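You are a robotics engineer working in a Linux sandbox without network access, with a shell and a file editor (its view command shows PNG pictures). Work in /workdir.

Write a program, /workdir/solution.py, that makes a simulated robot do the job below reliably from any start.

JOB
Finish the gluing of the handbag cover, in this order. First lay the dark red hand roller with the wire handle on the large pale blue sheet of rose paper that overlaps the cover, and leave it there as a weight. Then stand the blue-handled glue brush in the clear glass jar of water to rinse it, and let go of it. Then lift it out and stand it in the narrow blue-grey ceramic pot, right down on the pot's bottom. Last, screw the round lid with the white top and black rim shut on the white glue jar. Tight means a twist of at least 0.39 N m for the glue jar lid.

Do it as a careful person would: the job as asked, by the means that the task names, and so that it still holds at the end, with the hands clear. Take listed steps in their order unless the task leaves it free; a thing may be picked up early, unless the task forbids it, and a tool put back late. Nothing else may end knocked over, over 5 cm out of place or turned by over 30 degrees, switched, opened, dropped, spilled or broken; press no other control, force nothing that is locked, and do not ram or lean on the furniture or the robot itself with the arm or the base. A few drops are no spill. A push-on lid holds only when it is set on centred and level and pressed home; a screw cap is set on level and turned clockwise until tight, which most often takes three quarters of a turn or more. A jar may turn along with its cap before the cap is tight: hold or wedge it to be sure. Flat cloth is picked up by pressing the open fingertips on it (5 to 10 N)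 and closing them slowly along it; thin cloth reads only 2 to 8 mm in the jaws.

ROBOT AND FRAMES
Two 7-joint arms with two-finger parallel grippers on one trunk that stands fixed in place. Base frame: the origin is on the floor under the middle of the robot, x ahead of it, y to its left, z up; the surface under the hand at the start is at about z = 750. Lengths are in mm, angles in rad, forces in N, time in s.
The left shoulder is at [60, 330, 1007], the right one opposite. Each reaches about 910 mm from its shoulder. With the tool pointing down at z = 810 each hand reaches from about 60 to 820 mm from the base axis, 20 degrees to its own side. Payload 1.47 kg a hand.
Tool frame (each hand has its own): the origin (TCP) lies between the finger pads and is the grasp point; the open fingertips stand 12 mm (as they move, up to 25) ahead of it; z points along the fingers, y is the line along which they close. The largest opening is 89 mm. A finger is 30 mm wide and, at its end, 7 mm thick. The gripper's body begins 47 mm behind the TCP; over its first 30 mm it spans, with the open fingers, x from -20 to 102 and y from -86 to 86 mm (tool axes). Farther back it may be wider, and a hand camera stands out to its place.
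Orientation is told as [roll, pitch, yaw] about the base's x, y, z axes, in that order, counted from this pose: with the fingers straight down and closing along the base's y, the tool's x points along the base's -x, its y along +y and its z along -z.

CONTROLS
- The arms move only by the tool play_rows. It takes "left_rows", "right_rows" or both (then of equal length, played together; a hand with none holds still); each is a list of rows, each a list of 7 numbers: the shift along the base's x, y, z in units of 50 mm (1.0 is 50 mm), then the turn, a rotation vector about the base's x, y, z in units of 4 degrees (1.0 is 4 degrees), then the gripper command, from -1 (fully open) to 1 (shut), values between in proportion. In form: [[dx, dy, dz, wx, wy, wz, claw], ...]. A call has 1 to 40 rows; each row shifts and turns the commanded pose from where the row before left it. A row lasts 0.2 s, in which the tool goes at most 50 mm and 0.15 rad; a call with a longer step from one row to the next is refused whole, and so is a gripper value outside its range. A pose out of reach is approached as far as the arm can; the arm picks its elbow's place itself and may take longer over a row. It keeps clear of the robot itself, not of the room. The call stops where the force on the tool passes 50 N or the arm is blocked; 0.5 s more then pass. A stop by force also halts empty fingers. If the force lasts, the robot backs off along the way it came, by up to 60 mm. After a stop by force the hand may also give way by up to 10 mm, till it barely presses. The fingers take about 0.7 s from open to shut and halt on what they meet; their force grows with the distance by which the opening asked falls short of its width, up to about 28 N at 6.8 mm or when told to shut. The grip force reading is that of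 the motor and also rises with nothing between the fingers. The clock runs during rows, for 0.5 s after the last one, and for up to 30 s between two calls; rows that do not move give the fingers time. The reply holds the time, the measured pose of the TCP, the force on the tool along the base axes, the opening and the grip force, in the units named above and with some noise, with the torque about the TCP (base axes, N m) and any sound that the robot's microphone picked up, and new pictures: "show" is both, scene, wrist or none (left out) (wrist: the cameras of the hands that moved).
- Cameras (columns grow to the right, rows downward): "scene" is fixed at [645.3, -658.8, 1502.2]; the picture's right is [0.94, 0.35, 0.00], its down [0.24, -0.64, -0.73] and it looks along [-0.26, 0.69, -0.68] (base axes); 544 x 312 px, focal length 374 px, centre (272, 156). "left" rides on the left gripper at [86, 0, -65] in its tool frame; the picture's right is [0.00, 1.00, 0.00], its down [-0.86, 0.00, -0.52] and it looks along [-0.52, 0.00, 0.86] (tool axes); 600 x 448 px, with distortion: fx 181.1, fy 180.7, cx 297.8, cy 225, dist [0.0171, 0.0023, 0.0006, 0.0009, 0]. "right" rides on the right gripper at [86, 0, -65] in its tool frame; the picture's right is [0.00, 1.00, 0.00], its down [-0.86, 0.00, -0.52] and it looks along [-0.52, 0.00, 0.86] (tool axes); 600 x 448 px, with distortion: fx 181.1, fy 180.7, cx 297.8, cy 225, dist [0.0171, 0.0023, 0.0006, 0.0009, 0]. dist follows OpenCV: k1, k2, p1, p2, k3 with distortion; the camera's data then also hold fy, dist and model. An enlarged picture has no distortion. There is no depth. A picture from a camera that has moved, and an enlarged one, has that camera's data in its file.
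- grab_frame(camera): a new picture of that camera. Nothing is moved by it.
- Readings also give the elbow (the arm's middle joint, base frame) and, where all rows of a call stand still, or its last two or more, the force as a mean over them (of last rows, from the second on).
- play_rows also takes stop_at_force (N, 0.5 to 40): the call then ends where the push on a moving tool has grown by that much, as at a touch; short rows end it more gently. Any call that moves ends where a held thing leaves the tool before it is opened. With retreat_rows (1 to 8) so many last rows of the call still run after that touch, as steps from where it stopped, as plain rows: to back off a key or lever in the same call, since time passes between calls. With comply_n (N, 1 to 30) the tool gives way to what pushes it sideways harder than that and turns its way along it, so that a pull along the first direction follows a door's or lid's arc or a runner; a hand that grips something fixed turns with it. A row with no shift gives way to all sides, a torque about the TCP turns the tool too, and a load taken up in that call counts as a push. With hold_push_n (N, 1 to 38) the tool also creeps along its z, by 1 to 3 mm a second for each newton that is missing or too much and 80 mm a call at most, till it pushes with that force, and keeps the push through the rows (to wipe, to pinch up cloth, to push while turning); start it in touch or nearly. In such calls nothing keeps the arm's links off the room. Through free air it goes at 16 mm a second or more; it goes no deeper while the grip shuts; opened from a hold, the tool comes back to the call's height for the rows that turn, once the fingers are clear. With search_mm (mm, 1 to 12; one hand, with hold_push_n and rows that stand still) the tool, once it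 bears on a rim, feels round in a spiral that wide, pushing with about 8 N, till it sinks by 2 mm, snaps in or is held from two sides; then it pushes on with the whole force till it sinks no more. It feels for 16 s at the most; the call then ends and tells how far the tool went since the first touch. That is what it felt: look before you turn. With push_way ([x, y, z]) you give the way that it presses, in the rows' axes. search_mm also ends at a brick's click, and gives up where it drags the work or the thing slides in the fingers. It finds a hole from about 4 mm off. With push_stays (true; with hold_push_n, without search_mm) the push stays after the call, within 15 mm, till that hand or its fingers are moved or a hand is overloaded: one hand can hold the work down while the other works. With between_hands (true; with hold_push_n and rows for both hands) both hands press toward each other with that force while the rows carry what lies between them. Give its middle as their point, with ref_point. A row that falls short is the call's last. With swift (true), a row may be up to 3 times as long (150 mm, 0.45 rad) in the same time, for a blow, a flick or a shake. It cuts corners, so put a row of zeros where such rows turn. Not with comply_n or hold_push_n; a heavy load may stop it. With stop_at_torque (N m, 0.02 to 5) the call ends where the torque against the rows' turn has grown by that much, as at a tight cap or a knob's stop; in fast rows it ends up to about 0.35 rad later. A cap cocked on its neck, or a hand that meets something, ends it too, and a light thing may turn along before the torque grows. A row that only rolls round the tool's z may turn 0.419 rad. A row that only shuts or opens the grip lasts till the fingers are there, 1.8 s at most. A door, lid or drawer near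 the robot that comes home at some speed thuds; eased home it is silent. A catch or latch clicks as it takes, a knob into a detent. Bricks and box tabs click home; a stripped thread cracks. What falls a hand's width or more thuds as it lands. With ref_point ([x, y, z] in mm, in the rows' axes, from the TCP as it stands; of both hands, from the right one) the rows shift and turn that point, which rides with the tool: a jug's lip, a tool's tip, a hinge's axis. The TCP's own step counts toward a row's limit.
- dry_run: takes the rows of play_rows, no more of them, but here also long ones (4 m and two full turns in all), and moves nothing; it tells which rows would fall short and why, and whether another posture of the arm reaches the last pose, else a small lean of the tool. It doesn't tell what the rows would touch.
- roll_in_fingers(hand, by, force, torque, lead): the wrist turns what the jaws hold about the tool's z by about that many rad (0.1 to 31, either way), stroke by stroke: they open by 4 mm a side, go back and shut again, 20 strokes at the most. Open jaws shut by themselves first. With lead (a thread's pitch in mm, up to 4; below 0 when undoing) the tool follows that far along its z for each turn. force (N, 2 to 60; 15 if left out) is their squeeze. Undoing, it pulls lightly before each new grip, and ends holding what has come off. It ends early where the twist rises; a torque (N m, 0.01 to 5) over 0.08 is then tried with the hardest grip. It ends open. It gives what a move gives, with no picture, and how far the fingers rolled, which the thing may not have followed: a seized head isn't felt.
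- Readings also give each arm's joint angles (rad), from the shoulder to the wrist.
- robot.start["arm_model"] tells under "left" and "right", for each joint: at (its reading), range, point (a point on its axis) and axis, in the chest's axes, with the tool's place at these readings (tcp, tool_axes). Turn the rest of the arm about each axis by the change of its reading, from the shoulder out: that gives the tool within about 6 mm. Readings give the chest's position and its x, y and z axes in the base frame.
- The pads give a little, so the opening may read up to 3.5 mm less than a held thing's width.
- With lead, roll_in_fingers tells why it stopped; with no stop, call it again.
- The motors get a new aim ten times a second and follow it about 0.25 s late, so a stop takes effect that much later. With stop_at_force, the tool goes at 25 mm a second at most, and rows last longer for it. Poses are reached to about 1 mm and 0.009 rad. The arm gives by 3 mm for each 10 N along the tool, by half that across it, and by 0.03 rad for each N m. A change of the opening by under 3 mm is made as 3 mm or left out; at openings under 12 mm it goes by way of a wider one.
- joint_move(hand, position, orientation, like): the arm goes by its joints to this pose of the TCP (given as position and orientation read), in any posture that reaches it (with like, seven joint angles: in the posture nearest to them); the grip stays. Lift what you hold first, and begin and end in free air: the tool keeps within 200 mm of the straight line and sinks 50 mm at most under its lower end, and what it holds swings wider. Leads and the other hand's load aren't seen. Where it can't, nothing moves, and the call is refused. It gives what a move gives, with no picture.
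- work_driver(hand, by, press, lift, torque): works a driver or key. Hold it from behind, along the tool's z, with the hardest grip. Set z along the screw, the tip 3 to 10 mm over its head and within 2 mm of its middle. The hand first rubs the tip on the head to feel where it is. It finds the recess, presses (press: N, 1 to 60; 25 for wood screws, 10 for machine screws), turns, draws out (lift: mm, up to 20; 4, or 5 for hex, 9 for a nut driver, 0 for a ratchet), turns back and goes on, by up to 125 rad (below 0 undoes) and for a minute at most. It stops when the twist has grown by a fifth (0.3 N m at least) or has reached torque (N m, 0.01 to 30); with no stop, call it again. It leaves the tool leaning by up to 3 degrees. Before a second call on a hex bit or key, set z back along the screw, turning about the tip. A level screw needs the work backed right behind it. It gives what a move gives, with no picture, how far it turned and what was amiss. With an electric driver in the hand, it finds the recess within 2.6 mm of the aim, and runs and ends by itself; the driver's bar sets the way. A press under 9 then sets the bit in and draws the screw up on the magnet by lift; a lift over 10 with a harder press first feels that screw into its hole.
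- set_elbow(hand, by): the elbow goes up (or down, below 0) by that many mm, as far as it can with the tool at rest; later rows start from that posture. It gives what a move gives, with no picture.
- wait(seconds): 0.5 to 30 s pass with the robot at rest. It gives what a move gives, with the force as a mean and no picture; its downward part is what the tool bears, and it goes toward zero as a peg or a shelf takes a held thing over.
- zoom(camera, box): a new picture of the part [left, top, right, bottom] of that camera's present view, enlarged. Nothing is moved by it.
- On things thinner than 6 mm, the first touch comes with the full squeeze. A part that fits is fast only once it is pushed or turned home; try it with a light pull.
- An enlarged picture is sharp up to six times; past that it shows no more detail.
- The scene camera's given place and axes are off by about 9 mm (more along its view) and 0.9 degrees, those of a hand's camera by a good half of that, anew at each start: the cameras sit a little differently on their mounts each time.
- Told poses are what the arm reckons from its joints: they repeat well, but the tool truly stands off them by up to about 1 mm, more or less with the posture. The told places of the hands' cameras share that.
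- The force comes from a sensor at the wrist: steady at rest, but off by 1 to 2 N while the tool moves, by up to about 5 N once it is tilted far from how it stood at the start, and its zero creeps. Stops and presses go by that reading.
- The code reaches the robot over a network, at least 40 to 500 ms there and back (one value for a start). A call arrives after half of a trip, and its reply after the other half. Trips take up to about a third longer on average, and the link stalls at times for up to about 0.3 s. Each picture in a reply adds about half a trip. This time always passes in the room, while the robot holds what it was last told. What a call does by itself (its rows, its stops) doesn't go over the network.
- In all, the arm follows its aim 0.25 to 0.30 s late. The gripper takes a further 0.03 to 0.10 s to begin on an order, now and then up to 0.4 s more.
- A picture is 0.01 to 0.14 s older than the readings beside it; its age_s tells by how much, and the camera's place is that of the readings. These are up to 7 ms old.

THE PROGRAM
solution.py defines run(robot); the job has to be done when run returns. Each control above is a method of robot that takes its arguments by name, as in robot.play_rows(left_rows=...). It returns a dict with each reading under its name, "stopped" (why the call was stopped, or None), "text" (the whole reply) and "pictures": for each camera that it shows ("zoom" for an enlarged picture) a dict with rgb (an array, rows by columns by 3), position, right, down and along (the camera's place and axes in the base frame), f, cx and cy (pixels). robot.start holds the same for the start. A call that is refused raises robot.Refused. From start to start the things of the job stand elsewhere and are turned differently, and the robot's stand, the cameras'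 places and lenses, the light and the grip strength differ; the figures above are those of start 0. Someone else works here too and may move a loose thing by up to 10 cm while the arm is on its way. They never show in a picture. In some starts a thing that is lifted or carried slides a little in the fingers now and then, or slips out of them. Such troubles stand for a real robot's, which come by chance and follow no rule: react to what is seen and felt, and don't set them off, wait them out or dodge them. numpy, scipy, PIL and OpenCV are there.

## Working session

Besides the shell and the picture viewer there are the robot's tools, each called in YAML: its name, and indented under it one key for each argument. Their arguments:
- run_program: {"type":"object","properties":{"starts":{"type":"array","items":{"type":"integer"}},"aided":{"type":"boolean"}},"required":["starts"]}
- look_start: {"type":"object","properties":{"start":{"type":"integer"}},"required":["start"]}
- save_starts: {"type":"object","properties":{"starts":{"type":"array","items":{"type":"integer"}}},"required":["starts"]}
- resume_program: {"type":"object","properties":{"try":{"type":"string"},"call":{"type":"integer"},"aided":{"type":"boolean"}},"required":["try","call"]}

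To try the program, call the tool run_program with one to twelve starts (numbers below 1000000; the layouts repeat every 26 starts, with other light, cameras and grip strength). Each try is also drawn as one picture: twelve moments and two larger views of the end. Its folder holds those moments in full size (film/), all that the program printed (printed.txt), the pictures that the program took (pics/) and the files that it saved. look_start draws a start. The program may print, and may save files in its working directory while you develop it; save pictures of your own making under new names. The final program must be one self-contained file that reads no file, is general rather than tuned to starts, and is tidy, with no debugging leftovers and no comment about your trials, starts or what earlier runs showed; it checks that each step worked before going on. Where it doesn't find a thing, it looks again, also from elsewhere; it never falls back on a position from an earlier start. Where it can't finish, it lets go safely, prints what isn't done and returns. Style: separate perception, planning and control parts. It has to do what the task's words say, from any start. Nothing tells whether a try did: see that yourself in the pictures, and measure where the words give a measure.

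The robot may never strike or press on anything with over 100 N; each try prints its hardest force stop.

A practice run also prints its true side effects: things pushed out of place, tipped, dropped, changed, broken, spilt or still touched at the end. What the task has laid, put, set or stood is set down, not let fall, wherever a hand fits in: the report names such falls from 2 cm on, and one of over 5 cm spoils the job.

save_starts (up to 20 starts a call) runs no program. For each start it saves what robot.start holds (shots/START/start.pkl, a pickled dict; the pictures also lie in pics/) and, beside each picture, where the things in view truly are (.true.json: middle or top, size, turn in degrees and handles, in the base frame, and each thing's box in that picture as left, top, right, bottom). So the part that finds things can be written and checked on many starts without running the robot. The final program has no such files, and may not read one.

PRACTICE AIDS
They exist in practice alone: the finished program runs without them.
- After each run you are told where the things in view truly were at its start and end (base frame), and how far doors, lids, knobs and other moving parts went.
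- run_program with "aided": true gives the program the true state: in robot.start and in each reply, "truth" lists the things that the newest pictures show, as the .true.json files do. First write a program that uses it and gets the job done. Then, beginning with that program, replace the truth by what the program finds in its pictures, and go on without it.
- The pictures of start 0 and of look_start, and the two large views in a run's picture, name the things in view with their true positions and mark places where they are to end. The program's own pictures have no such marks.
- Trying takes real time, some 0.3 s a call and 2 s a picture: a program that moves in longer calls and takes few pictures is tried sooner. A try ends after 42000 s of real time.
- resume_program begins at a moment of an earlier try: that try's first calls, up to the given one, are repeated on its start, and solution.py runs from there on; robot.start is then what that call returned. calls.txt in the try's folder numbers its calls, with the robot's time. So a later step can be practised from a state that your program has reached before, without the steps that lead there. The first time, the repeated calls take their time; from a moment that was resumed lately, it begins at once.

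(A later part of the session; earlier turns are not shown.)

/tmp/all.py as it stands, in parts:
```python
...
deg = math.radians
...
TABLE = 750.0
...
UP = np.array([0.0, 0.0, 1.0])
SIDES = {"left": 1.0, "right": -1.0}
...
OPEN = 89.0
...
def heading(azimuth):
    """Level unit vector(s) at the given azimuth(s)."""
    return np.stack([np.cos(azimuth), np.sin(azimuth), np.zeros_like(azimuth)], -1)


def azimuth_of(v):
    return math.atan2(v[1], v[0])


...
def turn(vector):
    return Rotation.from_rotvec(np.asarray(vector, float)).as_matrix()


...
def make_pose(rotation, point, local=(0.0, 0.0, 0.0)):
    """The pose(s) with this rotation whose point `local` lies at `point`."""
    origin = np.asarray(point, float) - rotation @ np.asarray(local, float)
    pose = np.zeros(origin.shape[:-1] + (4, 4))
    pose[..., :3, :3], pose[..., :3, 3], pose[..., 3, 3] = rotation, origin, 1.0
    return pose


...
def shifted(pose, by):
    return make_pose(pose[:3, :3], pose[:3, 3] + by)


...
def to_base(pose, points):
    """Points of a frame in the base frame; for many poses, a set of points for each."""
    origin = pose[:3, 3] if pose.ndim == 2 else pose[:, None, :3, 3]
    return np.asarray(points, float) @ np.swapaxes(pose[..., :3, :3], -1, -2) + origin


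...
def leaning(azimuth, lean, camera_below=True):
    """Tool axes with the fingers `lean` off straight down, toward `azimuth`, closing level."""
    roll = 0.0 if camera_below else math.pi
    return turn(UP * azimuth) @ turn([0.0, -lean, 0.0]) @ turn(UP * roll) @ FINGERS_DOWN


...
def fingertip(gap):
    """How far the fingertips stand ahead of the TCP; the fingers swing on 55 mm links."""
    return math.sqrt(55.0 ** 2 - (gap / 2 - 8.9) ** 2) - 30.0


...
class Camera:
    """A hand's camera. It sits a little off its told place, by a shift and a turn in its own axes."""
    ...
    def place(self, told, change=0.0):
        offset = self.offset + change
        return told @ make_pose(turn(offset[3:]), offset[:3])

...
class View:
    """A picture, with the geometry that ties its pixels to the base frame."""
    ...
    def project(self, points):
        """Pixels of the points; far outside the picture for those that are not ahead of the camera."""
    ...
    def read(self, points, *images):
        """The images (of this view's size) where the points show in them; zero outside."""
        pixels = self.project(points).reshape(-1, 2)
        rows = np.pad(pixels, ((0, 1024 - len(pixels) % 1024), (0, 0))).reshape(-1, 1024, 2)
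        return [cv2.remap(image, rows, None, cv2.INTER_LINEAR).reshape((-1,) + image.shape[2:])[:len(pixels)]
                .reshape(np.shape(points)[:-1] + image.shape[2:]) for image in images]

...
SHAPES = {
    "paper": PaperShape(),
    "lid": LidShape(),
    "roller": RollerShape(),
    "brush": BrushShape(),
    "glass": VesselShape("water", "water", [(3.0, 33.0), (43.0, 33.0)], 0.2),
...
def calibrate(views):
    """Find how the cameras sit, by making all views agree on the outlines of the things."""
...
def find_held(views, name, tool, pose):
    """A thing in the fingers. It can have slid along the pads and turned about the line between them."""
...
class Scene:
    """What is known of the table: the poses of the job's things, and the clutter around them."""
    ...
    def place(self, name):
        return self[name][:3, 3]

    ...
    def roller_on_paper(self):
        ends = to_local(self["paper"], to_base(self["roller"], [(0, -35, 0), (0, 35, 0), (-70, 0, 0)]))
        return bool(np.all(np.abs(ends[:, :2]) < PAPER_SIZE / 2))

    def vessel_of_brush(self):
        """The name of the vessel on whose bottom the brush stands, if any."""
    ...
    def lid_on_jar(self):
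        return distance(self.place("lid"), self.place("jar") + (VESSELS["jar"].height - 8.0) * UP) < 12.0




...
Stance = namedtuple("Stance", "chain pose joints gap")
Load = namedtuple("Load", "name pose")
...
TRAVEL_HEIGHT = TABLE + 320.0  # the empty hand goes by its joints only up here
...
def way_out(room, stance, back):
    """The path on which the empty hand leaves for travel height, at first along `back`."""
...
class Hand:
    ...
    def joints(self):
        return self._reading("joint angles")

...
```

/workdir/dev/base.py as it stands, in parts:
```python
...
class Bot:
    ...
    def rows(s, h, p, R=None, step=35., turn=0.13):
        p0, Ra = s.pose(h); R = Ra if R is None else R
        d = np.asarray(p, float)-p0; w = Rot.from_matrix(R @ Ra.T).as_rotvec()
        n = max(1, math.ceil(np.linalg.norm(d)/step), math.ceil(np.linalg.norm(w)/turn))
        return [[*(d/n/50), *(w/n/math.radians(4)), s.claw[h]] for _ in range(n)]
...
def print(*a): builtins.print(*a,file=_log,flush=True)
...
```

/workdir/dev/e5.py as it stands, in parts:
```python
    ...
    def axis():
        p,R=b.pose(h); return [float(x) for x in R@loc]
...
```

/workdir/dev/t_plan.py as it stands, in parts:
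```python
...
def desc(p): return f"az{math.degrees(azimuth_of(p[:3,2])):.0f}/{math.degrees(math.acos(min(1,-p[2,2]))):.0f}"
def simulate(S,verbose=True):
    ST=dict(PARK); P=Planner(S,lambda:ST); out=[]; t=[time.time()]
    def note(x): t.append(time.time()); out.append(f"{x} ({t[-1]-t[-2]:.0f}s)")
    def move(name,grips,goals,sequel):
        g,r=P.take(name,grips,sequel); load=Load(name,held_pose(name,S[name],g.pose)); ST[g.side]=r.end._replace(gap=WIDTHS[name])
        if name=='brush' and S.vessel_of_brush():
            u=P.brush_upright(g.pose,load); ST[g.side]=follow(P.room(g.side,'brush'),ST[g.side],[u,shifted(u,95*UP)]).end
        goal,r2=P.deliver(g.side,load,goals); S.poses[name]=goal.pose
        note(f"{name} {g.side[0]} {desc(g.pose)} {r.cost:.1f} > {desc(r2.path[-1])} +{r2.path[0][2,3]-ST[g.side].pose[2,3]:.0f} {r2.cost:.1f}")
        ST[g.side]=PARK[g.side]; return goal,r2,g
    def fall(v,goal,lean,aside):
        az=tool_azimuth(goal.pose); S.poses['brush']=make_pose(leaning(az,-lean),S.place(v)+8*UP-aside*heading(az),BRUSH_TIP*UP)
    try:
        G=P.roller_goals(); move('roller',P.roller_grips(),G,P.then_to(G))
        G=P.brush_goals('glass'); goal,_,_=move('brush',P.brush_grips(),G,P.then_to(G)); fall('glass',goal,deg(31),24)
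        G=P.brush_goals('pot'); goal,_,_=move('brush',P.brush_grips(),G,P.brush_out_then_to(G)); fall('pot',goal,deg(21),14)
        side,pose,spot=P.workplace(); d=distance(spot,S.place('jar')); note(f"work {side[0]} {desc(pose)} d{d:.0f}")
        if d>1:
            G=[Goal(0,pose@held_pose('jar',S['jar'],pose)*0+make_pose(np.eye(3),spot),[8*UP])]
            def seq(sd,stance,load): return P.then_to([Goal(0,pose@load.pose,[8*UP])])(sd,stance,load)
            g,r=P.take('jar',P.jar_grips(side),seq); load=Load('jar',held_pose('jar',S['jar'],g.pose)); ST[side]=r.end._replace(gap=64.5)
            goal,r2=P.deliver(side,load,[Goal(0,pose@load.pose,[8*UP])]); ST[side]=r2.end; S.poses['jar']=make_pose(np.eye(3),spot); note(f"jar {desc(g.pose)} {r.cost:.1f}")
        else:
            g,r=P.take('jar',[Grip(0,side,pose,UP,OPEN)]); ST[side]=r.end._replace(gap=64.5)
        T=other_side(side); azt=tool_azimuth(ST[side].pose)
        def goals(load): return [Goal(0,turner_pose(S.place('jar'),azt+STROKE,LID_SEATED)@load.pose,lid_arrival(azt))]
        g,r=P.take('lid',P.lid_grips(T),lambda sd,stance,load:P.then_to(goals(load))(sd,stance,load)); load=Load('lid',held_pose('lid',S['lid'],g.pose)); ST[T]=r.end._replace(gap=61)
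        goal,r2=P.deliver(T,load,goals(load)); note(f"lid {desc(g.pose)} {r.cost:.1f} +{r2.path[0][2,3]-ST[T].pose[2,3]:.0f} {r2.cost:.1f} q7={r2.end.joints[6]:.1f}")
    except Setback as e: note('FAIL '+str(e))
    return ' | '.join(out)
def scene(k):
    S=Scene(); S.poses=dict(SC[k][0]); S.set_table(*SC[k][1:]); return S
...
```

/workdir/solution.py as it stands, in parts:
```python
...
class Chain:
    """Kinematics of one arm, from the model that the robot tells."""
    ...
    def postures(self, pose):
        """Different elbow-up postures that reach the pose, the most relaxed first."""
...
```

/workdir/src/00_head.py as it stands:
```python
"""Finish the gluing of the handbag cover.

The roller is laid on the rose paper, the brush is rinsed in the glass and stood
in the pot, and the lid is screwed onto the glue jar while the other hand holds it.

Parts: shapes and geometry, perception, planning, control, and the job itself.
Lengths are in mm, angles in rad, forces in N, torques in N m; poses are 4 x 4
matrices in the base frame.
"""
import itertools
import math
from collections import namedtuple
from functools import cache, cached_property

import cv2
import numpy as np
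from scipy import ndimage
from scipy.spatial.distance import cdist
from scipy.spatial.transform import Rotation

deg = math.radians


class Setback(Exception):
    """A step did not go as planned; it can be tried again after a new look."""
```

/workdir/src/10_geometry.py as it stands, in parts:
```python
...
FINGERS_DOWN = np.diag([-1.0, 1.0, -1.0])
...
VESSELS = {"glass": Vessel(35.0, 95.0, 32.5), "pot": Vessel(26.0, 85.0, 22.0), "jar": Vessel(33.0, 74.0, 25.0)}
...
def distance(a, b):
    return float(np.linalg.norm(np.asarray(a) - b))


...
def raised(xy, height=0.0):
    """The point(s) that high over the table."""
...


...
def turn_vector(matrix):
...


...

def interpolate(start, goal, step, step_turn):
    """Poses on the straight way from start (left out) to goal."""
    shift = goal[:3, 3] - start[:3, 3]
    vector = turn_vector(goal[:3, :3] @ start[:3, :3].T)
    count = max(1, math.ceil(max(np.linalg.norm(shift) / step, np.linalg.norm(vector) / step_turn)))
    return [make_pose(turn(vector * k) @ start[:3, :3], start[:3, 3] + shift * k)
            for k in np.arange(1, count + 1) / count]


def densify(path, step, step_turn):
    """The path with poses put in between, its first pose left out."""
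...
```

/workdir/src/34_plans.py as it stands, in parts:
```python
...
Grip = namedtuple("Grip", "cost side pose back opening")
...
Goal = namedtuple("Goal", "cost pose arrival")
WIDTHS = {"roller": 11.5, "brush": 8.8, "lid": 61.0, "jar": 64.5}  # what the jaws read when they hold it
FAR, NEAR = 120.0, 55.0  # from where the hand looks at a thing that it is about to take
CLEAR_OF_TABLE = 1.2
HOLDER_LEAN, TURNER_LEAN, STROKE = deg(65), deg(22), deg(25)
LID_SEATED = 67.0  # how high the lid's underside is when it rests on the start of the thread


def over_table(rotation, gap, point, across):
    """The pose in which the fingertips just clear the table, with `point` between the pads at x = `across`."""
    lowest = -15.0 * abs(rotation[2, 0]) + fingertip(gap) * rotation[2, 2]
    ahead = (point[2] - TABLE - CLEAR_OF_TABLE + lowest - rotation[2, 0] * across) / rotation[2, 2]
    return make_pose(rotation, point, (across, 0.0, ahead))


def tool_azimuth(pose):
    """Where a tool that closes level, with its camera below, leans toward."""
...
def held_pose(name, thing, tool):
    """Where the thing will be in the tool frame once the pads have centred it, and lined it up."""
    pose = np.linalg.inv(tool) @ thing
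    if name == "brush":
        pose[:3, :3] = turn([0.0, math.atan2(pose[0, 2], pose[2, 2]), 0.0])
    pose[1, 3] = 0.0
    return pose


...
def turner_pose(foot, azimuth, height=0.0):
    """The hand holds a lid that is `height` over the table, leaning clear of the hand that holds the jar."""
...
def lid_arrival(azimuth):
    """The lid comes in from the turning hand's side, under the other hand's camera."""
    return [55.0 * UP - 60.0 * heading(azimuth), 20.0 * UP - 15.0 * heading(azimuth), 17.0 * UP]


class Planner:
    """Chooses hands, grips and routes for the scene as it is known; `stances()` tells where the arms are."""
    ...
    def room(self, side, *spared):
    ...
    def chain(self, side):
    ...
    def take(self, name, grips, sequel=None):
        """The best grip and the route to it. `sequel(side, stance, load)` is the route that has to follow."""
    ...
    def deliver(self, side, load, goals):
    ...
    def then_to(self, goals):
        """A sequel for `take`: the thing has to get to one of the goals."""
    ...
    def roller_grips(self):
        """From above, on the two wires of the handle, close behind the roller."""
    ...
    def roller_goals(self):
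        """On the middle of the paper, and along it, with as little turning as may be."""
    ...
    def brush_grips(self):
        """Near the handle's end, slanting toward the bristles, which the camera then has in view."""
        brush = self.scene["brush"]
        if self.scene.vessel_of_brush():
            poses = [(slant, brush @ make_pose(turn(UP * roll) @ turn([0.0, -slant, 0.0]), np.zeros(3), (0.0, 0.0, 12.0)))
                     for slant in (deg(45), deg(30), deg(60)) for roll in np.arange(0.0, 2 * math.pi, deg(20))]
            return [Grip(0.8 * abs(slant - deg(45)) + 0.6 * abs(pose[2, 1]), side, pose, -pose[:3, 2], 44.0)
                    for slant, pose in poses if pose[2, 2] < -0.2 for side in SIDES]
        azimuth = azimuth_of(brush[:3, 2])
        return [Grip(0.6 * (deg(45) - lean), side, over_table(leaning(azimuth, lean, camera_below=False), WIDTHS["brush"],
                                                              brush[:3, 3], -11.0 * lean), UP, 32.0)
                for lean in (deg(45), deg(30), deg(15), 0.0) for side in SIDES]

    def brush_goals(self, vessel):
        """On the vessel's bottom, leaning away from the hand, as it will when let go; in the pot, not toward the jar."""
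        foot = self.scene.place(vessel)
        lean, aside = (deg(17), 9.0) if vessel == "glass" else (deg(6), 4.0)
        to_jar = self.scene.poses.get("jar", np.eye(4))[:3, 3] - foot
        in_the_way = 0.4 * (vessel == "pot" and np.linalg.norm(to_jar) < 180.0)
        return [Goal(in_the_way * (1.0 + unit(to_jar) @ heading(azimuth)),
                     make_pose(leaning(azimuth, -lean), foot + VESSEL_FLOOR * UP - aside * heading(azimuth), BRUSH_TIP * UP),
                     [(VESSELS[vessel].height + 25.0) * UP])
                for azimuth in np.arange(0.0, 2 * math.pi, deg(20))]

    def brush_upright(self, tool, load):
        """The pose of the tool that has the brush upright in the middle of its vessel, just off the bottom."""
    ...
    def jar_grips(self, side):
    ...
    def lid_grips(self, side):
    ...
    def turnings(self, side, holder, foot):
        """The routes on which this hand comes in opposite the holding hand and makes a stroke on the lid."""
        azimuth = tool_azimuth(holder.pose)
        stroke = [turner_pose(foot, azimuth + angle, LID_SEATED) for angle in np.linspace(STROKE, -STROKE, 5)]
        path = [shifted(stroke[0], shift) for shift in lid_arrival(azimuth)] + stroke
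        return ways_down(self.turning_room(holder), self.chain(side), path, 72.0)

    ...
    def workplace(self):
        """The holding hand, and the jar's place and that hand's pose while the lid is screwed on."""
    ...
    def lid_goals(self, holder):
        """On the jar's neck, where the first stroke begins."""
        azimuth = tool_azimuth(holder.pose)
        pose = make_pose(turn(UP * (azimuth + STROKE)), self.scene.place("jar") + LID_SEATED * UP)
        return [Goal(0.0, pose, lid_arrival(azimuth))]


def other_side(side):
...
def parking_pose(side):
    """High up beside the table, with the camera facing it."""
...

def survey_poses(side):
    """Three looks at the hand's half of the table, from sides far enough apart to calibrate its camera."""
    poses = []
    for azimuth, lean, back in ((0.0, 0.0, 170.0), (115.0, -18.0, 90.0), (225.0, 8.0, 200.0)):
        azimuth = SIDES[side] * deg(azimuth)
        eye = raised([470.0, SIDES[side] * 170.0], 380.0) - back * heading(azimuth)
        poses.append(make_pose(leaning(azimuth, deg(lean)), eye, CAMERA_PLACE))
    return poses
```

```bash
cd /workdir && python - <<'EOF'
import re
p='src/34_plans.py'; s=open(p).read()
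s=s.replace('''def over_table(rotation, gap, point, across):
    """The pose in which the fingertips just clear the table, with `point` between the pads at x = `across`."""
    lowest = -15.0 * abs(rotation[2, 0]) + fingertip(gap) * rotation[2, 2]
    ahead = (point[2] - TABLE - CLEAR_OF_TABLE + lowest - rotation[2, 0] * across) / rotation[2, 2]
''','''def finger_depth(rotation, gap):
    """How far the lowest corner of the fingertips lies under the TCP."""
    return 15.0 * abs(rotation[2, 0]) + (gap / 2 + 7.0) * abs(rotation[2, 1]) - fingertip(gap) * rotation[2, 2]


def over_table(rotation, gap, point, across):
    """The pose in which the fingertips just clear the table, with `point` between the pads at x = `across`."""
    ahead = (point[2] - TABLE - CLEAR_OF_TABLE - finger_depth(rotation, gap) - rotation[2, 0] * across) / rotation[2, 2]
''')
s=s.replace('''    pose = np.linalg.inv(tool) @ thing
    if name == "brush":''','''    if name in ("lid", "jar"):
        thing = make_pose(turn(UP * tool_azimuth(tool)), thing[:3, 3])
    pose = np.linalg.inv(tool) @ thing
    if name == "brush":''')
s=s.replace('''    return [55.0 * UP - 60.0 * heading(azimuth), 20.0 * UP - 15.0 * heading(azimuth), 17.0 * UP]
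''','''    return [35.0 * UP - 60.0 * heading(azimuth), -15.0 * heading(azimuth)]
''')
s=s.replace('''LID_SEATED = 67.0  # how high the lid's underside is when it rests on the start of the thread
''','''LID_HOVERING, LID_SEATED = 87.0, 67.0  # how high its underside is over the jar's foot, before and on the thread
''')
s=s.replace('''        path = [shifted(stroke[0], shift) for shift in lid_arrival(azimuth)] + stroke
''','''        hovering = turner_pose(foot, azimuth + STROKE, LID_HOVERING)
        path = [shifted(hovering, shift) for shift in (*lid_arrival(azimuth), 0.0)] + stroke
''')
s=s.replace('''        """On the jar's neck, where the first stroke begins."""''','''        """Over the jar's neck, turned as for the first stroke."""''')
s=s.replace('''self.scene.place("jar") + LID_SEATED * UP)
        return [Goal''','''self.scene.place("jar") + LID_HOVERING * UP)
        return [Goal''')
old=s[s.index('        azimuth = azimuth_of(brush[:3, 2])\n'):s.index('    def brush_goals')]
new='''        grips = []
        for along, lean, roll, flip in itertools.product((0.0, -13.0, 20.0), (15.0, 0.0, 30.0, -15.0), (0.0, -12.0, 12.0), (0, 1)):
            rotation = turn(deg(roll) * brush[:3, 2]) @ leaning(azimuth_of(brush[:3, 2]), deg(lean), camera_below=flip)
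            pose = over_table(rotation, WIDTHS["brush"], to_base(brush, along * UP), deg(lean) * (11.0 if flip else -11.0))
            cost = abs(along) / 25.0 + abs(lean - 15.0) / 70.0 + abs(roll) / 12.0 + 0.8 * flip
            grips += [Grip(cost, side, pose, UP, 26.0) for side in SIDES]
        return grips

'''
s=s.replace(old,new)
open(p,'w').write(s)
p='dev/t_plan.py'; s=open(p).read()
old=s[s.index("        if d>1:"):s.index("    except Setback")]
new='''        if d>1:
            G=[Goal(0,make_pose(turn(UP*tool_azimuth(pose)),spot),[8*UP])]
            g,r=P.take('jar',P.jar_grips(side),P.then_to(G)); load=Load('jar',held_pose('jar',S['jar'],g.pose)); ST[side]=r.end._replace(gap=64.5)
            goal,r2=P.deliver(side,load,G); ST[side]=r2.end; S.poses['jar']=make_pose(np.eye(3),spot); note(f"jar {desc(g.pose)} {r.cost:.1f}")
        else:
            g,r=P.take('jar',[Grip(0,side,pose,UP,OPEN)]); ST[side]=r.end._replace(gap=64.5)
        T=other_side(side); G=P.lid_goals(ST[side])
        g,r=P.take('lid',P.lid_grips(T),P.then_to(G)); load=Load('lid',held_pose('lid',S['lid'],g.pose)); ST[T]=r.end._replace(gap=61)
        goal,r2=P.deliver(T,load,G); note(f"lid {desc(g.pose)} {r.cost:.1f} +{r2.path[0][2,3]-ST[T].pose[2,3]:.0f} {r2.cost:.1f} q7={r2.end.joints[6]:.1f}")
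'''
s=s.replace(old,new); open(p,'w').write(s)
EOF
cd dev; export OMP_NUM_THREADS=1 OPENBLAS_NUM_THREADS=1; (python t_plan.py 0 1 2 3 4 5 6 > /tmp/a.txt &  python t_plan.py 7 8 9 10 11 12 > /tmp/b.txt; wait); cat /tmp/a.txt /tmp/b.txt
```

```text
0 roller l az9/20 1.1 > az10/20 +55 0.5 (1s) | brush r az0/0 2.6 > az20/70 +200 1.5 (14s) | brush r az20/14 1.6 > az-100/39 +25 1.0 (4s) | work l az-90/65 d0 (2s) | lid az72/22 2.3 +55 1.7 q7=1.2 (2s)
1 roller l az12/20 1.2 > az10/20 +25 0.3 (2s) | brush l az-90/15 3.6 > az-100/86 +200 1.6 (12s) | brush l az-100/14 0.8 > az-100/39 +25 0.3 (2s) | work l az-90/65 d0 (3s) | lid az72/22 2.6 +55 1.7 q7=1.4 (2s)
2 roller l az13/20 1.1 > az10/20 +25 0.4 (1s) | brush r az0/0 2.5 > az20/70 +140 1.5 (15s) | brush l az70/18 2.8 > az-40/39 +25 1.1 (3s) | work l az-90/65 d0 (2s) | lid az72/22 2.3 +55 1.7 q7=1.2 (2s)
3 roller l az12/20 1.1 > az9/20 +25 0.5 (1s) | brush r az0/0 2.5 > az20/70 +200 1.5 (12s) | brush r az20/14 1.3 > az-80/39 +25 0.8 (3s) | work l az-90/65 d45 (3s) | jar az-135/65 2.5 (1s) | lid az12/22 3.0 +55 2.0 q7=1.2 (2s)
4 roller l az10/20 0.9 > az9/20 +55 0.5 (2s) | brush r az89/15 2.0 > az0/55 +200 1.4 (11s) | brush r az50/18 1.1 > az-40/39 +25 0.4 (4s) | work l az-45/65 d0 (2s) | lid az72/22 3.3 +95 2.3 q7=0.6 (2s)
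5 roller l az9/20 0.9 > az10/20 +25 0.5 (1s) | brush r az90/15 2.1 > az40/55 +140 1.5 (11s) | brush l az90/18 1.5 > az-40/39 +25 0.6 (3s) | work l az-60/65 d0 (3s) | lid az72/22 3.3 +95 2.3 q7=0.7 (3s)
6 roller l az10/20 1.1 > az10/20 +25 0.3 (1s) | brush r az90/15 1.6 > az20/55 +200 1.4 (13s) | brush l az54/32 2.2 > az-40/54 +25 1.1 (4s) | work l az-60/65 d0 (2s) | lid az72/22 3.9 +140 2.6 q7=0.6 (3s)
7 roller l az13/20 1.2 > az10/20 +55 0.5 (2s) | brush r az89/15 1.7 > az20/55 +200 1.4 (11s) | brush r az20/14 1.4 > az-100/39 +25 0.9 (3s) | work l az-90/65 d0 (2s) | lid az72/22 2.7 +55 1.7 q7=1.2 (2s)
8 roller l az12/20 1.2 > az9/20 +25 0.3 (1s) | brush r az0/0 2.0 > az20/70 +200 1.5 (13s) | brush l az20/14 0.8 > az0/39 +25 0.3 (2s) | work l az-75/65 d0 (2s) | lid az72/22 3.5 +140 2.3 q7=0.5 (4s)
9 roller l az14/20 1.3 > az10/20 +55 0.3 (2s) | brush l az0/0 1.9 > az-40/70 +200 1.3 (14s) | brush l az-40/29 1.7 > az-80/54 +25 1.1 (6s) | work l az-45/65 d0 (2s) | lid az72/22 3.8 +140 2.4 q7=0.4 (3s)
10 roller l az13/20 1.1 > az10/20 +25 0.4 (1s) | brush r az90/15 1.7 > az0/55 +200 1.4 (11s) | brush r az0/14 1.0 > az-60/39 +25 0.6 (2s) | work l az-60/65 d45 (3s) | jar az-60/65 0.9 (1s) | lid az72/22 3.3 +140 2.3 q7=0.6 (4s)
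11 roller l az13/20 1.1 > az10/20 +25 0.4 (1s) | brush r az-90/15 2.6 > az20/86 +140 1.7 (11s) | brush r az20/29 1.3 > az0/54 +25 0.6 (2s) | work l az-45/65 d45 (2s) | jar az-90/65 2.0 (1s) | lid az72/22 2.8 +95 2.2 q7=0.5 (3s)
12 roller l az11/20 1.1 > az9/20 +55 0.5 (2s) | brush r az90/15 1.6 > az0/55 +200 1.4 (8s) | brush l az0/14 1.5 > az-40/39 +25 1.1 (4s) | work l az-60/65 d90 (3s) | jar az-90/65 4.1 (0s) | lid az72/22 3.3 +140 2.3 q7=0.6 (4s)
```

```bash
cd /workdir && cat > src/40_control.py <<'EOF'
# =============================================================================
# Control
# =============================================================================

class Link:
    """The robot, and the newest readings that it gave."""

    def __init__(self, robot):
        self.robot = robot
        self.readings = robot.start

    def call(self, name, **arguments):
        plain = {key: np.asarray(value).tolist() for key, value in arguments.items()}
        try:
            reply = getattr(self.robot, name)(**plain)
        except self.robot.Refused as refusal:
            raise Setback(f"the robot refused a call: {refusal}") from None
        if name not in ("grab_frame", "zoom"):
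            self.readings = reply
        return reply


class Hand:
    """One arm with its gripper and its camera."""

    BRISK, STEADY, SLOW, CREEP = (40.0, 0.14), (24.0, 0.10), (5.0, 0.04), (1.5, 0.02)  # per row
    TOUCH, PUSH = 3.5, 6.0

    def __init__(self, link, side):
        self.link, self.side = link, side
        self.chain = Chain(link.robot.start, side)
        self.opening = min(self.gap + 0.3, OPEN)
        self.load = None
        self.trail = []  # the poses through which the load has come

    def _reading(self, name):
        return np.array(self.link.readings[f"{self.side}_{name}"])

    @property
    def pose(self):
        rotation = Rotation.from_euler("xyz", self._reading("orientation")).as_matrix() @ FINGERS_DOWN
        return make_pose(rotation, self._reading("position"))

    @property
    def gap(self):
        return float(self._reading("finger_gap"))

    @property
    def stance(self):
        return Stance(self.chain, self.pose, self._reading("joint angles"), self.gap)

    @property
    def load_pose(self):
        return self.pose @ self.load.pose

    def height_over(self, pose):
        return self.pose[2, 3] - pose[2, 3]

    def _row(self, shift=(0.0, 0.0, 0.0), vector=(0.0, 0.0, 0.0)):
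        return [*np.divide(shift, 50.0), *np.divide(vector, deg(4)), 1.0 - 2.0 * self.opening / OPEN]

    def _play(self, rows, **options):
        """Play the rows; whether they were stopped. It is a setback if the load is lost on the way."""
        for first in range(0, len(rows), 40):
            stopped = self.link.call("play_rows", **{f"{self.side}_rows": rows[first:first + 40]}, **options)["stopped"]
            if self.load and not self.holds(self.load.name):
                name, self.load = self.load.name, None
                raise Setback(f"the {name} has slipped out of the fingers")
            if stopped:
                return True
        return False

    def _follow(self, poses, **options):
        steps = zip([self.pose, *poses], poses)
        stopped = self._play([self._row(b[:3, 3] - a[:3, 3], turn_vector(b[:3, :3] @ a[:3, :3].T)) for a, b in steps], **options)
        self.trail += poses[:1 + np.argmin([pose_distance(pose, self.pose) for pose in poses])]
        return stopped

    def move(self, path):
        """Follow the path through free air."""
        stopped = self._follow(densify([self.pose, *path], *(self.STEADY if self.load else self.BRISK)))
        if not stopped and pose_distance(self.pose, path[-1]) > 3.0:
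            stopped = self._follow(densify([self.pose, path[-1]], *self.SLOW))
        if stopped or pose_distance(self.pose, path[-1]) > 8.0:
            raise Setback(f"the {self.side} arm did not get through")

    def feel(self, path, further=0.0, force=TOUCH):
        """Follow the path slowly, and then creep `further` down, but stop at a touch; whether there was one."""
        poses = densify([self.pose, *path], *self.SLOW)
        if further:
            poses += interpolate(poses[-1], shifted(poses[-1], -further * UP), *self.CREEP)
        return self._follow(poses, stop_at_force=force)

    def jump(self, pose, joints):
        """Go to a pose high over the table by the joints, into the given posture."""
        angles = Rotation.from_matrix(pose[:3, :3] @ FINGERS_DOWN).as_euler("xyz")
        self.link.call("joint_move", hand=self.side, position=pose[:3, 3], orientation=angles, like=joints)
        if pose_distance(self.pose, pose) > 15.0:
            raise Setback(f"the {self.side} arm did not get through")

    def set_opening(self, opening):
        self.opening = opening
        self._play([self._row()] * 3)

    def holds(self, name):
        return abs(self.gap - WIDTHS[name]) < 4.5

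    def grasp(self, name, pose):
        """Shut the fingers on the thing that is in this pose."""
        self.set_opening(0.0)
        if not self.holds(name):
            raise Setback(f"the fingers have missed the {name}")
        self.load, self.trail = Load(name, held_pose(name, pose, self.pose)), [self.pose]

    def let_go(self):
        """Open the fingers just clear of what they hold."""
        self.load = None
        self.set_opening(min(self.gap + 24.0, OPEN))

    def search_seat(self):
        """Feel round under a light push until the load sinks into its seat."""
        self._play([self._row()] * 3, hold_push_n=8.0, search_mm=4.0, push_way=-UP)

    def swivel(self, point, angle, step, **options):
        """Turn about the upright through the point, by `step` a row; how far the tool did turn."""
        before, count = self.pose, math.ceil(abs(angle) / step)
        self._play([self._row(vector=UP * angle / count)] * count, ref_point=point - before[:3, 3], **options)
        return turn_vector(self.pose[:3, :3] @ before[:3, :3].T)[2]

    def twist_about(self, point):
        """The torque on the resting tool about the upright through the point."""
        self.link.call("wait", seconds=0.5)
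        lever = (self.pose[:3, 3] - point) / 1000.0
        return (self._reading("wrist_torque") + np.cross(lever, self._reading("contact_force")))[2]

    def picture(self):
        return self.link.call("grab_frame", camera=self.side)["pictures"][self.side]

    def enlargement(self, box):
        return self.link.call("zoom", camera=self.side, box=np.round(box).astype(int))["pictures"]["zoom"]


class Screwing:
    """A hand turns the lid that it holds on the jar's neck, stroke by stroke, until it is tight."""

    AIM, ENOUGH = 0.55, 0.45  # both well over the 0.39 N m that count as tight
    SNUG = 0.15

    def __init__(self, hand, axis):
        self.hand, self.axis = hand, axis
        self.turned = 0.0

    def _advance(self, angle, step, **options):
        advance = -self.hand.swivel(self.axis, -angle, step, hold_push_n=Hand.PUSH, push_way=-UP, **options)
        self.turned += advance
        return advance

    def _stroke(self, slack):
        """One stroke, in small steps once the lid is snug; the highest twist over the reading `slack`."""
        left, twist, highest = 2 * STROKE, 0.0, 0.0
        for _ in range(25):
            if twist < self.SNUG:
                left -= self._advance(left, deg(3), stop_at_torque=self.SNUG)
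            else:
                left -= self._advance(deg(2), deg(1))
            twist = self.hand.twist_about(self.axis) - slack
            highest = max(highest, twist)
            if left < deg(2) or twist >= self.AIM:
                break
        return highest, 2 * STROKE - left

    def tighten(self):
        hand, lid = self.hand, self.hand.load_pose
        for _ in range(16):
            twist, angle = self._stroke(hand.twist_about(self.axis))
            if twist >= self.AIM or (twist >= self.ENOUGH and self.was_tight):
                return
            self.was_tight = twist >= self.ENOUGH
            hand.let_go()
            hand.swivel(self.axis, angle, deg(7))
            hand.grasp("lid", lid)
        raise Setback("the lid does not get tight")
EOF
python - <<'EOF'
p='/workdir/src/10_geometry.py'; s=open(p).read()
s=s.replace('''def interpolate(start''','''def pose_distance(a, b):
    """How far apart two poses are, with a turn counted as at 150 mm from its axis."""
    return math.hypot(distance(a[:3, 3], b[:3, 3]), 150.0 * np.linalg.norm(turn_vector(a[:3, :3] @ b[:3, :3].T)))


def interpolate(start''')
open(p,'w').write(s)
p='/workdir/src/40_control.py'; s=open(p).read()
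s=s.replace("        self.turned = 0.0\n","        self.turned, self.was_tight = 0.0, False\n"); open(p,'w').write(s)
EOF
cat > src/50_job.py <<'EOF'
# =============================================================================
# The job
# =============================================================================

class Job:
    """Does the steps in their order; after a setback it frees its hands, looks again and takes the step up anew."""

    ATTEMPTS = 6
    STILL = 12.0  # a thing that is farther than this from where it was taken to be calls for a new plan

    def __init__(self, robot):
        link = Link(robot)
        self.hands = {side: Hand(link, side) for side in SIDES}
        self.cameras = {side: Camera() for side in SIDES}
        self.scene = Scene()
        self.planner = Planner(self.scene, lambda: {side: hand.stance for side, hand in self.hands.items()})
        self.surveys = 0
        self.jar_home = None  # its pose, while the jar is away from it
        self.lid_tight = False

    def do(self):
        steps = {
            "lay the roller on the rose paper": self.lay_roller,
            "stand the brush in the glass of water": lambda: self.stand_brush("glass"),
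            "stand the brush in the pot": lambda: self.stand_brush("pot"),
            "screw the lid tight on the glue jar": self.close_jar,
            "check that everything is still in place": self.check_all,
        }
        for index, step in enumerate(steps.values()):
            if not self.attempt(step):
                print("Not done: " + "; ".join(list(steps)[index:]) + ".")
                return
        print("The job is done.")

    def attempt(self, step):
        for attempt in range(self.ATTEMPTS):
            try:
                if attempt or not self.surveys:
                    self.survey()
                step()
                return True
            except Setback as setback:
                print(f"Setback: {setback}.")
                self.free_hands()
        return False

    # Looking

    def view(self, hand):
        return View(hand.picture(), self.cameras[hand.side], hand.pose, hand.gap)

    def close_up(self, hand, point):
        """An enlarged view of the point and what is round it, if the hand's camera has that in sight."""
        whole = self.view(hand)
        centre, size = whole.project(point), np.array(whole.rgb.shape[1::-1])
        half = size * max(1 / 12, 130.0 * whole.focal[1] / distance(whole.eye, point) / size[1])
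        if np.any(centre < half) or np.any(centre + half > size):
            return whole
        return View(hand.enlargement([*(centre - half), *(centre + half)]), whole.camera, whole.tool, whole.gap)

    def survey(self):
        """Look over the whole table with both hands, from other places each time."""
        views = []
        for hand in self.hands.values():
            self.park(hand)
        for hand in self.hands.values():
            for pose in survey_poses(hand.side, self.surveys):
                self.travel(hand, pose)
                views.append(self.view(hand))
            self.park(hand)
        self.surveys += 1
        calibrate(views)
        self.scene.survey(views)

    def views_of(self, hand, name):
        """The hand's own view; for the brush off the table, which needs depth, also that of the other hand."""
        views = [self.view(hand)]
        if name == "brush" and (hand.load or self.scene.vessel_of_brush()):
            brush = hand.load_pose if hand.load else self.scene["brush"]
            views.append(self.close_up(self.hands[other_side(hand.side)], to_base(brush, 50.0 * UP)))
        return views

    def review(self, hand, name, views=None):
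        """Look at the thing, if need be also with the other hand; how far it is from where it was taken to be."""
        moved = self.scene.review(views or self.views_of(hand, name), name)
        if moved is None:
            moved = self.scene.review([self.close_up(self.hands[other_side(hand.side)], self.scene.place(name))], name)
        if moved is None:
            raise Setback(f"the {name} is not where it was")
        return moved

    def review_load(self, hand, views):
        """See how the load lies in the fingers now."""
        name = hand.load.name
        finding = find_held(views, name, hand.pose, hand.load_pose)
        if finding.score > SHAPES[name].convincing:
            hand.load = Load(name, np.linalg.inv(hand.pose) @ finding.pose)

    # Moving the empty hand

    def travel(self, hand, pose):
        for joints in hand.chain.postures(pose):
            with suppress(Setback):
                return hand.jump(pose, joints)
        raise Setback(f"the {hand.side} arm did not get through")

    def park(self, hand):
        if pose_distance(hand.pose, parking_pose(hand.side)) > 15.0:
            self.travel(hand, parking_pose(hand.side))

    def withdraw(self, hand, back, *spared):
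        """Leave for travel height, at first along `back`."""
        if hand.pose[2, 3] < TRAVEL_HEIGHT - 10.0:
            hand.move(way_out(self.planner.room(hand.side, *spared), hand.stance, back))

    def free_hands(self):
        """Bring back what the hands hold, let go of it, and get them out of the way."""
        for hand in sorted(self.hands.values(), key=lambda hand: -hand.pose[2, 3]):
            with suppress(Setback):
                if hand.load:
                    hand.feel(hand.trail[::-1])
            with suppress(Setback):
                hand.let_go()
                self.withdraw(hand, -hand.pose[:3, 2] if hand.pose[2, 3] > TABLE + 100.0 else UP)
                self.park(hand)

    # Taking and carrying

    def approach(self, hand, name, grip):
        """Come near, looking at the thing on the way; the grip's pose then, or None if the thing has been moved."""
        relative = np.linalg.inv(self.scene[name]) @ grip.pose
        for length in (FAR, NEAR):
            hand.move([shifted(self.scene[name] @ relative, length * grip.back)])
            if self.review(hand, name) > self.STILL:
                return None
        return self.scene[name] @ relative

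    def take(self, name, plan):
        """Grasp the thing in the way that `plan()` chooses; the hand that has it."""
        for _ in range(3):
            grip, route = plan()
            hand = self.hands[grip.side]
            hand.jump(route.path[0], route.joints)
            hand.set_opening(grip.opening)
            pose = self.approach(hand, name, grip)
            if pose is not None:
                self.close_in(hand, name, pose)
                hand.grasp(name, self.scene[name])
                return hand
            self.withdraw(hand, grip.back)
            self.park(hand)
        raise Setback(f"the {name} does not stay in one place")

    def close_in(self, hand, name, pose):
        """Bring the open fingers round the thing; for a flat one, they first feel for the table."""
        rise = CLEAR_OF_TABLE + finger_depth(pose[:3, :3], WIDTHS[name]) - finger_depth(pose[:3, :3], hand.gap)
        if pose[2, 3] - finger_depth(pose[:3, :3], WIDTHS[name]) > TABLE + CLEAR_OF_TABLE + 1.0 or name == "jar":
            if hand.feel([pose]) and pose_distance(hand.pose, pose) > 6.0:
                raise Setback(f"the fingers have met something on their way to the {name}")
            return
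        hand.feel([shifted(pose, (4.0 - rise) * UP)], further=9.0)
        if hand.height_over(pose) + rise > 3.5:
            raise Setback(f"the fingers have met something on their way to the {name}")
        hand.move([shifted(pose, (hand.height_over(pose) + rise) * UP)])

    def carry(self, hand, goals, target):
        """Bring the load over the target, following that if it is moved; the pose in which the load belongs."""
        for _ in range(4):
            goal, route = self.planner.deliver(hand.side, hand.load, goals())
            before = self.scene.place(target)
            hand.move(route.path[:-1])
            views = self.views_of(hand, hand.load.name)
            self.review_load(hand, views)
            if self.review(hand, target, views[:1]) < self.STILL:
                return shifted(goal.pose, self.scene.place(target) - before)
        raise Setback(f"the {target} does not stay in one place")

    def set_down(self, hand, pose, force=Hand.TOUCH):
        """Lower the load to the pose until it bears on something; how far above the pose it has stopped."""
        tool = pose @ np.linalg.inv(hand.load.pose)
        hand.move([shifted(tool, max(hand.height_over(tool), 4.0) * UP)])
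        hand.feel([shifted(tool, 4.0 * UP)], further=12.0, force=force)
        return hand.height_over(tool)

    def leave(self, hand, back):
        """Let go of the load where it is, and draw back."""
        name = hand.load.name
        self.scene.poses[name] = hand.load_pose
        hand.move([shifted(hand.pose, UP)])
        hand.let_go()
        self.withdraw(hand, back, name)

    # The steps

    def lay_roller(self):
        if self.scene.roller_on_paper():
            return
        planner = self.planner
        hand = self.take("roller", lambda: planner.take("roller", planner.roller_grips(), planner.then_to(planner.roller_goals())))
        pose = self.carry(hand, planner.roller_goals, "paper")
        if self.set_down(hand, pose) > 5.0 and self.set_down(hand, pose, force=10.0) > 12.0:
            raise Setback("the roller does not come down on the paper")
        self.leave(hand, UP)
        self.review(hand, "roller")
        self.park(hand)
        if not self.scene.roller_on_paper():
            raise Setback("the roller does not lie on the paper")

    def take_brush(self, vessel):
        """Take the brush from where it is, with a grip that lets it be stood in the vessel."""
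        planner, source = self.planner, self.scene.vessel_of_brush()
        sequel = planner.brush_out_then_to if source else planner.then_to
        hand = self.take("brush", lambda: planner.take("brush", planner.brush_grips(), sequel(planner.brush_goals(vessel))))
        if source:
            upright = planner.brush_upright(hand.pose, hand.load)
            hand.move([upright, shifted(upright, VESSELS[source].height * UP)])
        return hand

    def stand_brush(self, vessel):
        if self.scene.vessel_of_brush() == vessel:
            return
        hand = self.take_brush(vessel)
        for _ in range(3):
            pose = self.carry(hand, lambda: self.planner.brush_goals(vessel), vessel)
            hovering = hand.pose
            if self.set_down(hand, pose) < 10.0:
                break
            hand.move([shifted(hand.pose, -hand.height_over(hovering) * UP)])
        else:
            raise Setback(f"the brush does not get down into the {vessel}")
        self.leave(hand, -hand.pose[:3, 2])
        self.review(hand, "brush")
        self.park(hand)
        if self.scene.vessel_of_brush() != vessel:
            raise Setback(f"the brush does not stand in the {vessel}")

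    def move_jar(self, hand, pose):
        goal, route = self.planner.deliver(hand.side, hand.load, [Goal(0.0, pose, [8.0 * UP])])
        hand.move(route.path[:-1])
        self.set_down(hand, pose)
        self.scene.poses["jar"] = make_pose(np.eye(3), raised(hand.load_pose[:3, 3]))

    def hold_jar(self):
        """One hand takes hold of the jar, and moves it if the other hand could not work on it there."""
        planner, chosen = self.planner, []

        def plan():
            side, pose, spot = chosen[:] = planner.workplace()
            if distance(spot, self.scene.place("jar")) < 1.0:
                return planner.take("jar", [Grip(0.0, side, pose, UP, OPEN)])
            goals = [Goal(0.0, make_pose(turn(UP * tool_azimuth(pose)), spot), [8.0 * UP])]
            return planner.take("jar", planner.jar_grips(side), planner.then_to(goals))

        hand = self.take("jar", plan)
        _, pose, spot = chosen
        if distance(spot, self.scene.place("jar")) > 2 * self.STILL:
            self.jar_home = hand.load_pose
            self.move_jar(hand, make_pose(turn(UP * tool_azimuth(pose)), spot))
        self.review(hand, "jar")
        return hand

    def put_lid_on(self, holder):
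        planner, side = self.planner, other_side(holder.side)
        hand = self.take("lid", lambda: planner.take("lid", planner.lid_grips(side), planner.then_to(planner.lid_goals(holder.stance))))
        goal, route = planner.deliver(side, hand.load, planner.lid_goals(holder.stance))
        hand.move(route.path[:-2])
        for _ in range(3):
            self.review_load(hand, [self.view(hand)])
            hand.move([shifted(goal.pose, shift) @ np.linalg.inv(hand.load.pose) for shift in (goal.arrival[-1], 0.0)])
            seat = shifted(goal.pose, (LID_SEATED - LID_HOVERING) * UP)
            self.set_down(hand, seat)
            hand.search_seat()
            if hand.load_pose[2, 3] - seat[2, 3] < 3.0:
                return hand
            hand.move([goal.pose @ np.linalg.inv(hand.load.pose)])
        raise Setback("the lid does not find the jar's neck")

    def close_jar(self):
        if self.lid_tight:
            return
        holder = self.hold_jar()
        turner = self.put_lid_on(holder)
        Screwing(turner, turner.load_pose[:3, 3]).tighten()
        self.lid_tight = True
        self.scene.poses["lid"] = turner.load_pose
        turner.let_go()
        self.withdraw(turner, -turner.pose[:3, 2], "jar", "lid")
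        self.park(turner)
        del self.scene.poses["lid"]
        if self.jar_home is not None:
            self.move_jar(holder, self.jar_home)
            self.jar_home = None
        self.leave(holder, UP)
        self.park(holder)

    def check_all(self):
        self.survey()
        self.lay_roller()
        self.stand_brush("pot")
        if not self.scene.lid_on_jar():
            raise Setback("the lid is not on the jar")


def run(robot):
    Job(robot).do()
EOF
python - <<'EOF'
p='/workdir/src/00_head.py'; s=open(p).read()
s=s.replace("from functools","from contextlib import suppress\nfrom functools"); open(p,'w').write(s)
p='/workdir/src/34_plans.py'; s=open(p).read()
s=s.replace('''def survey_poses(side):
    """Three looks at the hand's half of the table, from sides far enough apart to calibrate its camera."""''','''def survey_poses(side, number):
    """Three looks at the hand's half of the table, from sides far enough apart to calibrate its camera."""''')
s=s.replace("        azimuth = SIDES[side] * deg(azimuth)\n        eye","        azimuth = SIDES[side] * deg(azimuth + (0.0, -25.0, 20.0)[number % 3])\n        eye")
open(p,'w').write(s)
EOF
cat > dev/tap.py <<'EOF'


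# ---------------- development tap (not part of the final program) ----------------
import pickle, time, traceback
_LOG=open('log.txt','w'); _VIEWS=[]; _STATE={'truth':{},'t':0.0,'job':None}
np.set_printoptions(precision=1,suppress=True,linewidth=200)
def _log(*a): print(f"{_STATE['t']:.0f}",*a,file=_LOG,flush=True)
def _d(p): return f"{p[:3,3].round(1)} az{math.degrees(azimuth_of(p[:3,2])):.0f}/{math.degrees(math.acos(max(-1,min(1,-p[2,2])))):.1f}"
_TN={'paper':'rose paper','lid':'glue jar lid','roller':'brayer roller','brush':'glue brush','glass':'rinsing jar','pot':'brush pot','jar':'glue jar'}
def _err(name,pose):
    t=_STATE['truth'].get(_TN[name])
    if not t or 'centre' not in t: return ''
    c={'brush':55.5*UP,'roller':11*UP,'lid':6.25*UP,'paper':0*UP}.get(name,UP*VESSELS[name].height/2 if name in VESSELS else 0)
    return f"err{to_base(pose,c)-t['centre']}"
def _wrap(cls,name):
    def deco(f):
        old=getattr(cls,name); setattr(cls,name,lambda *a,**k:f(old,*a,**k))
    return deco
_N=[0]
@_wrap(Link,'call')
def _(old,self,name,**k):
    _N[0]+=1
    try: r=old(self,name,**k)
    except Setback as e: _log('REFUSED',name,str(e)[:200]); raise
    _STATE['t']=self.readings.get('t',0)
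    if name in('grab_frame','zoom') and r.get('truth'):
        for t in r['truth']:
            if 'centre' in t: _STATE['truth'][t['name']]=t
    if r.get('stopped') and 'as much as was asked' not in r['stopped'] and 'amount asked' not in r['stopped']: _log('STOP',_N[0],r['stopped'][:150])
    for line in r.get('text','').splitlines():
        if 'sound' in line.lower() or 'heard' in line.lower(): _log('SOUND',line[:150])
    return r
@_wrap(View,'__init__')
def _(old,self,picture,camera,tool,gap):
    old(self,picture,camera,tool,gap); self.index=len(_VIEWS)
    _VIEWS.append(dict(pic=picture,side=[s for s,c in _STATE['job'].cameras.items() if c is camera][0],tool=tool,gap=gap,offset=camera.offset.copy(),wood=camera.wood,call=_N[0],
        poses=dict(_STATE['job'].scene.poses),loads={s:h.load and (h.load.name,h.load.pose) for s,h in _STATE['job'].hands.items()},
        stances={s:(h.pose,h.stance.joints,h.gap) for s,h in _STATE['job'].hands.items()},truth=dict(_STATE['truth'])))
@_wrap(Scene,'survey')
def _(old,self,views):
    old(self,views); _log('survey v',views[0].index,' '.join(f"{n}{_err(n,p) or p[:3,3].round()}" for n,p in self.poses.items()),'MISSING' if len(self.poses)<7 else '')
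_SC=[0]
_bf=best_finding
def best_finding(*a,**k):
    f=_bf(*a,**k); _SC[0]=f.score; return f
@_wrap(Scene,'review')
def _(old,self,views,name):
    m=old(self,views,name); _log(' review',name,'v',[v.index for v in views],'moved',m and round(m,1),f"sc{_SC[0]:.2f}",_err(name,self.poses[name]),_d(self.poses[name]) if name=='brush' else ''); return m
@_wrap(Job,'review_load')
def _(old,self,hand,views):
    b=hand.load.pose; e=_err(hand.load.name,hand.load_pose); old(self,hand,views); a=hand.load.pose
    _log(' held',hand.load.name,'v',[v.index for v in views],f"sc{_SC[0]:.2f}",'shift',(a-b)[:3,3],'turn',np.degrees(turn_vector(a[:3,:3]@b[:3,:3].T)),e,'>',_err(hand.load.name,hand.load_pose))
@_wrap(Planner,'take')
def _(old,self,name,*a,**k):
    t=time.time(); g,r=old(self,name,*a,**k); _log('TAKE',name,g.side,_d(g.pose),f"cost {r.cost:.1f} call {_N[0]} ({time.time()-t:.0f}s)"); return g,r
@_wrap(Planner,'deliver')
def _(old,self,side,load,goals):
    g,r=old(self,side,load,goals); _log('CARRY',load.name,_d(r.path[-1]),f"top {max(p[2,3] for p in r.path):.0f} cost {r.cost:.1f} call {_N[0]}"); return g,r
@_wrap(Hand,'grasp')
def _(old,self,name,pose):
    try: old(self,name,pose)
    finally:
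        if not _STATE.get('screw'): _log(' grasp',name,'gap',self.gap,'F',self._reading('contact_force'),self._reading('grasp_force'))
@_wrap(Hand,'feel')
def _(old,self,path,*a,**k):
    r=old(self,path,*a,**k); _log(' feel',r,'off',self.pose[:3,3]-path[-1][:3,3],'F',self._reading('contact_force')); return r
@_wrap(Hand,'move')
def _(old,self,path):
    try: old(self,path)
    except Setback: _log(' move failed',_d(self.pose),'for',_d(path[-1]),self.stance.joints.round(2).tolist(),self._reading('contact_force')); raise
@_wrap(Hand,'search_seat')
def _(old,self):
    b=self.load_pose; old(self); _log(' search',b[:3,3],'>',self.load_pose[:3,3])
@_wrap(Screwing,'_stroke')
def _(old,self,slack):
    _STATE['screw']=[]; r=old(self,slack); _log(f" stroke {math.degrees(self.turned):.0f} z{self.hand.pose[2,3]:.1f} gap{self.hand.gap} F{self.hand._reading('contact_force')} slack {slack:.3f}",' '.join(f"{a:.0f}:{x-slack:.2f}" for a,x in _STATE['screw'])); return r
@_wrap(Screwing,'tighten')
def _(old,self):
    _STATE['S']=self
    try: old(self)
    finally: _STATE['screw']=None
@_wrap(Hand,'twist_about')
def _(old,self,p):
    r=old(self,p)
    if _STATE.get('screw') is not None: _STATE['screw'].append((math.degrees(_STATE['S'].turned),r))
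    return r
@_wrap(Job,'free_hands')
def _(old,self):
    import sys; _log('SETBACK',sys.exc_info()[1],'call',_N[0]); old(self)
def run(robot):
    t=time.time(); job=_STATE['job']=Job(robot)
    try: job.do()
    except Exception: _log(traceback.format_exc()); raise
    finally:
        _log('END calls',_N[0],'views',len(_VIEWS),f"real {time.time()-t:.0f}s"); pickle.dump(_VIEWS,open('views.pkl','wb'))
EOF
cat > dev/build.sh <<'EOF'
#!/bin/bash
# build.sh [final]
cd /workdir; python - "$1" <<'PY'
import glob,sys
parts=[open(f).read().strip('\n') for f in sorted(glob.glob('src/*.py'))]
s='\n\n\n'.join(parts)+'\n'
if sys.argv[1]!='final': s+=open('dev/tap.py').read()
open('solution.py','w').write(s); compile(s,'solution.py','exec'); print(len(s.splitlines()),'lines')
PY
EOF
chmod +x dev/build.sh; dev/build.sh
```

```text
1887 lines
```

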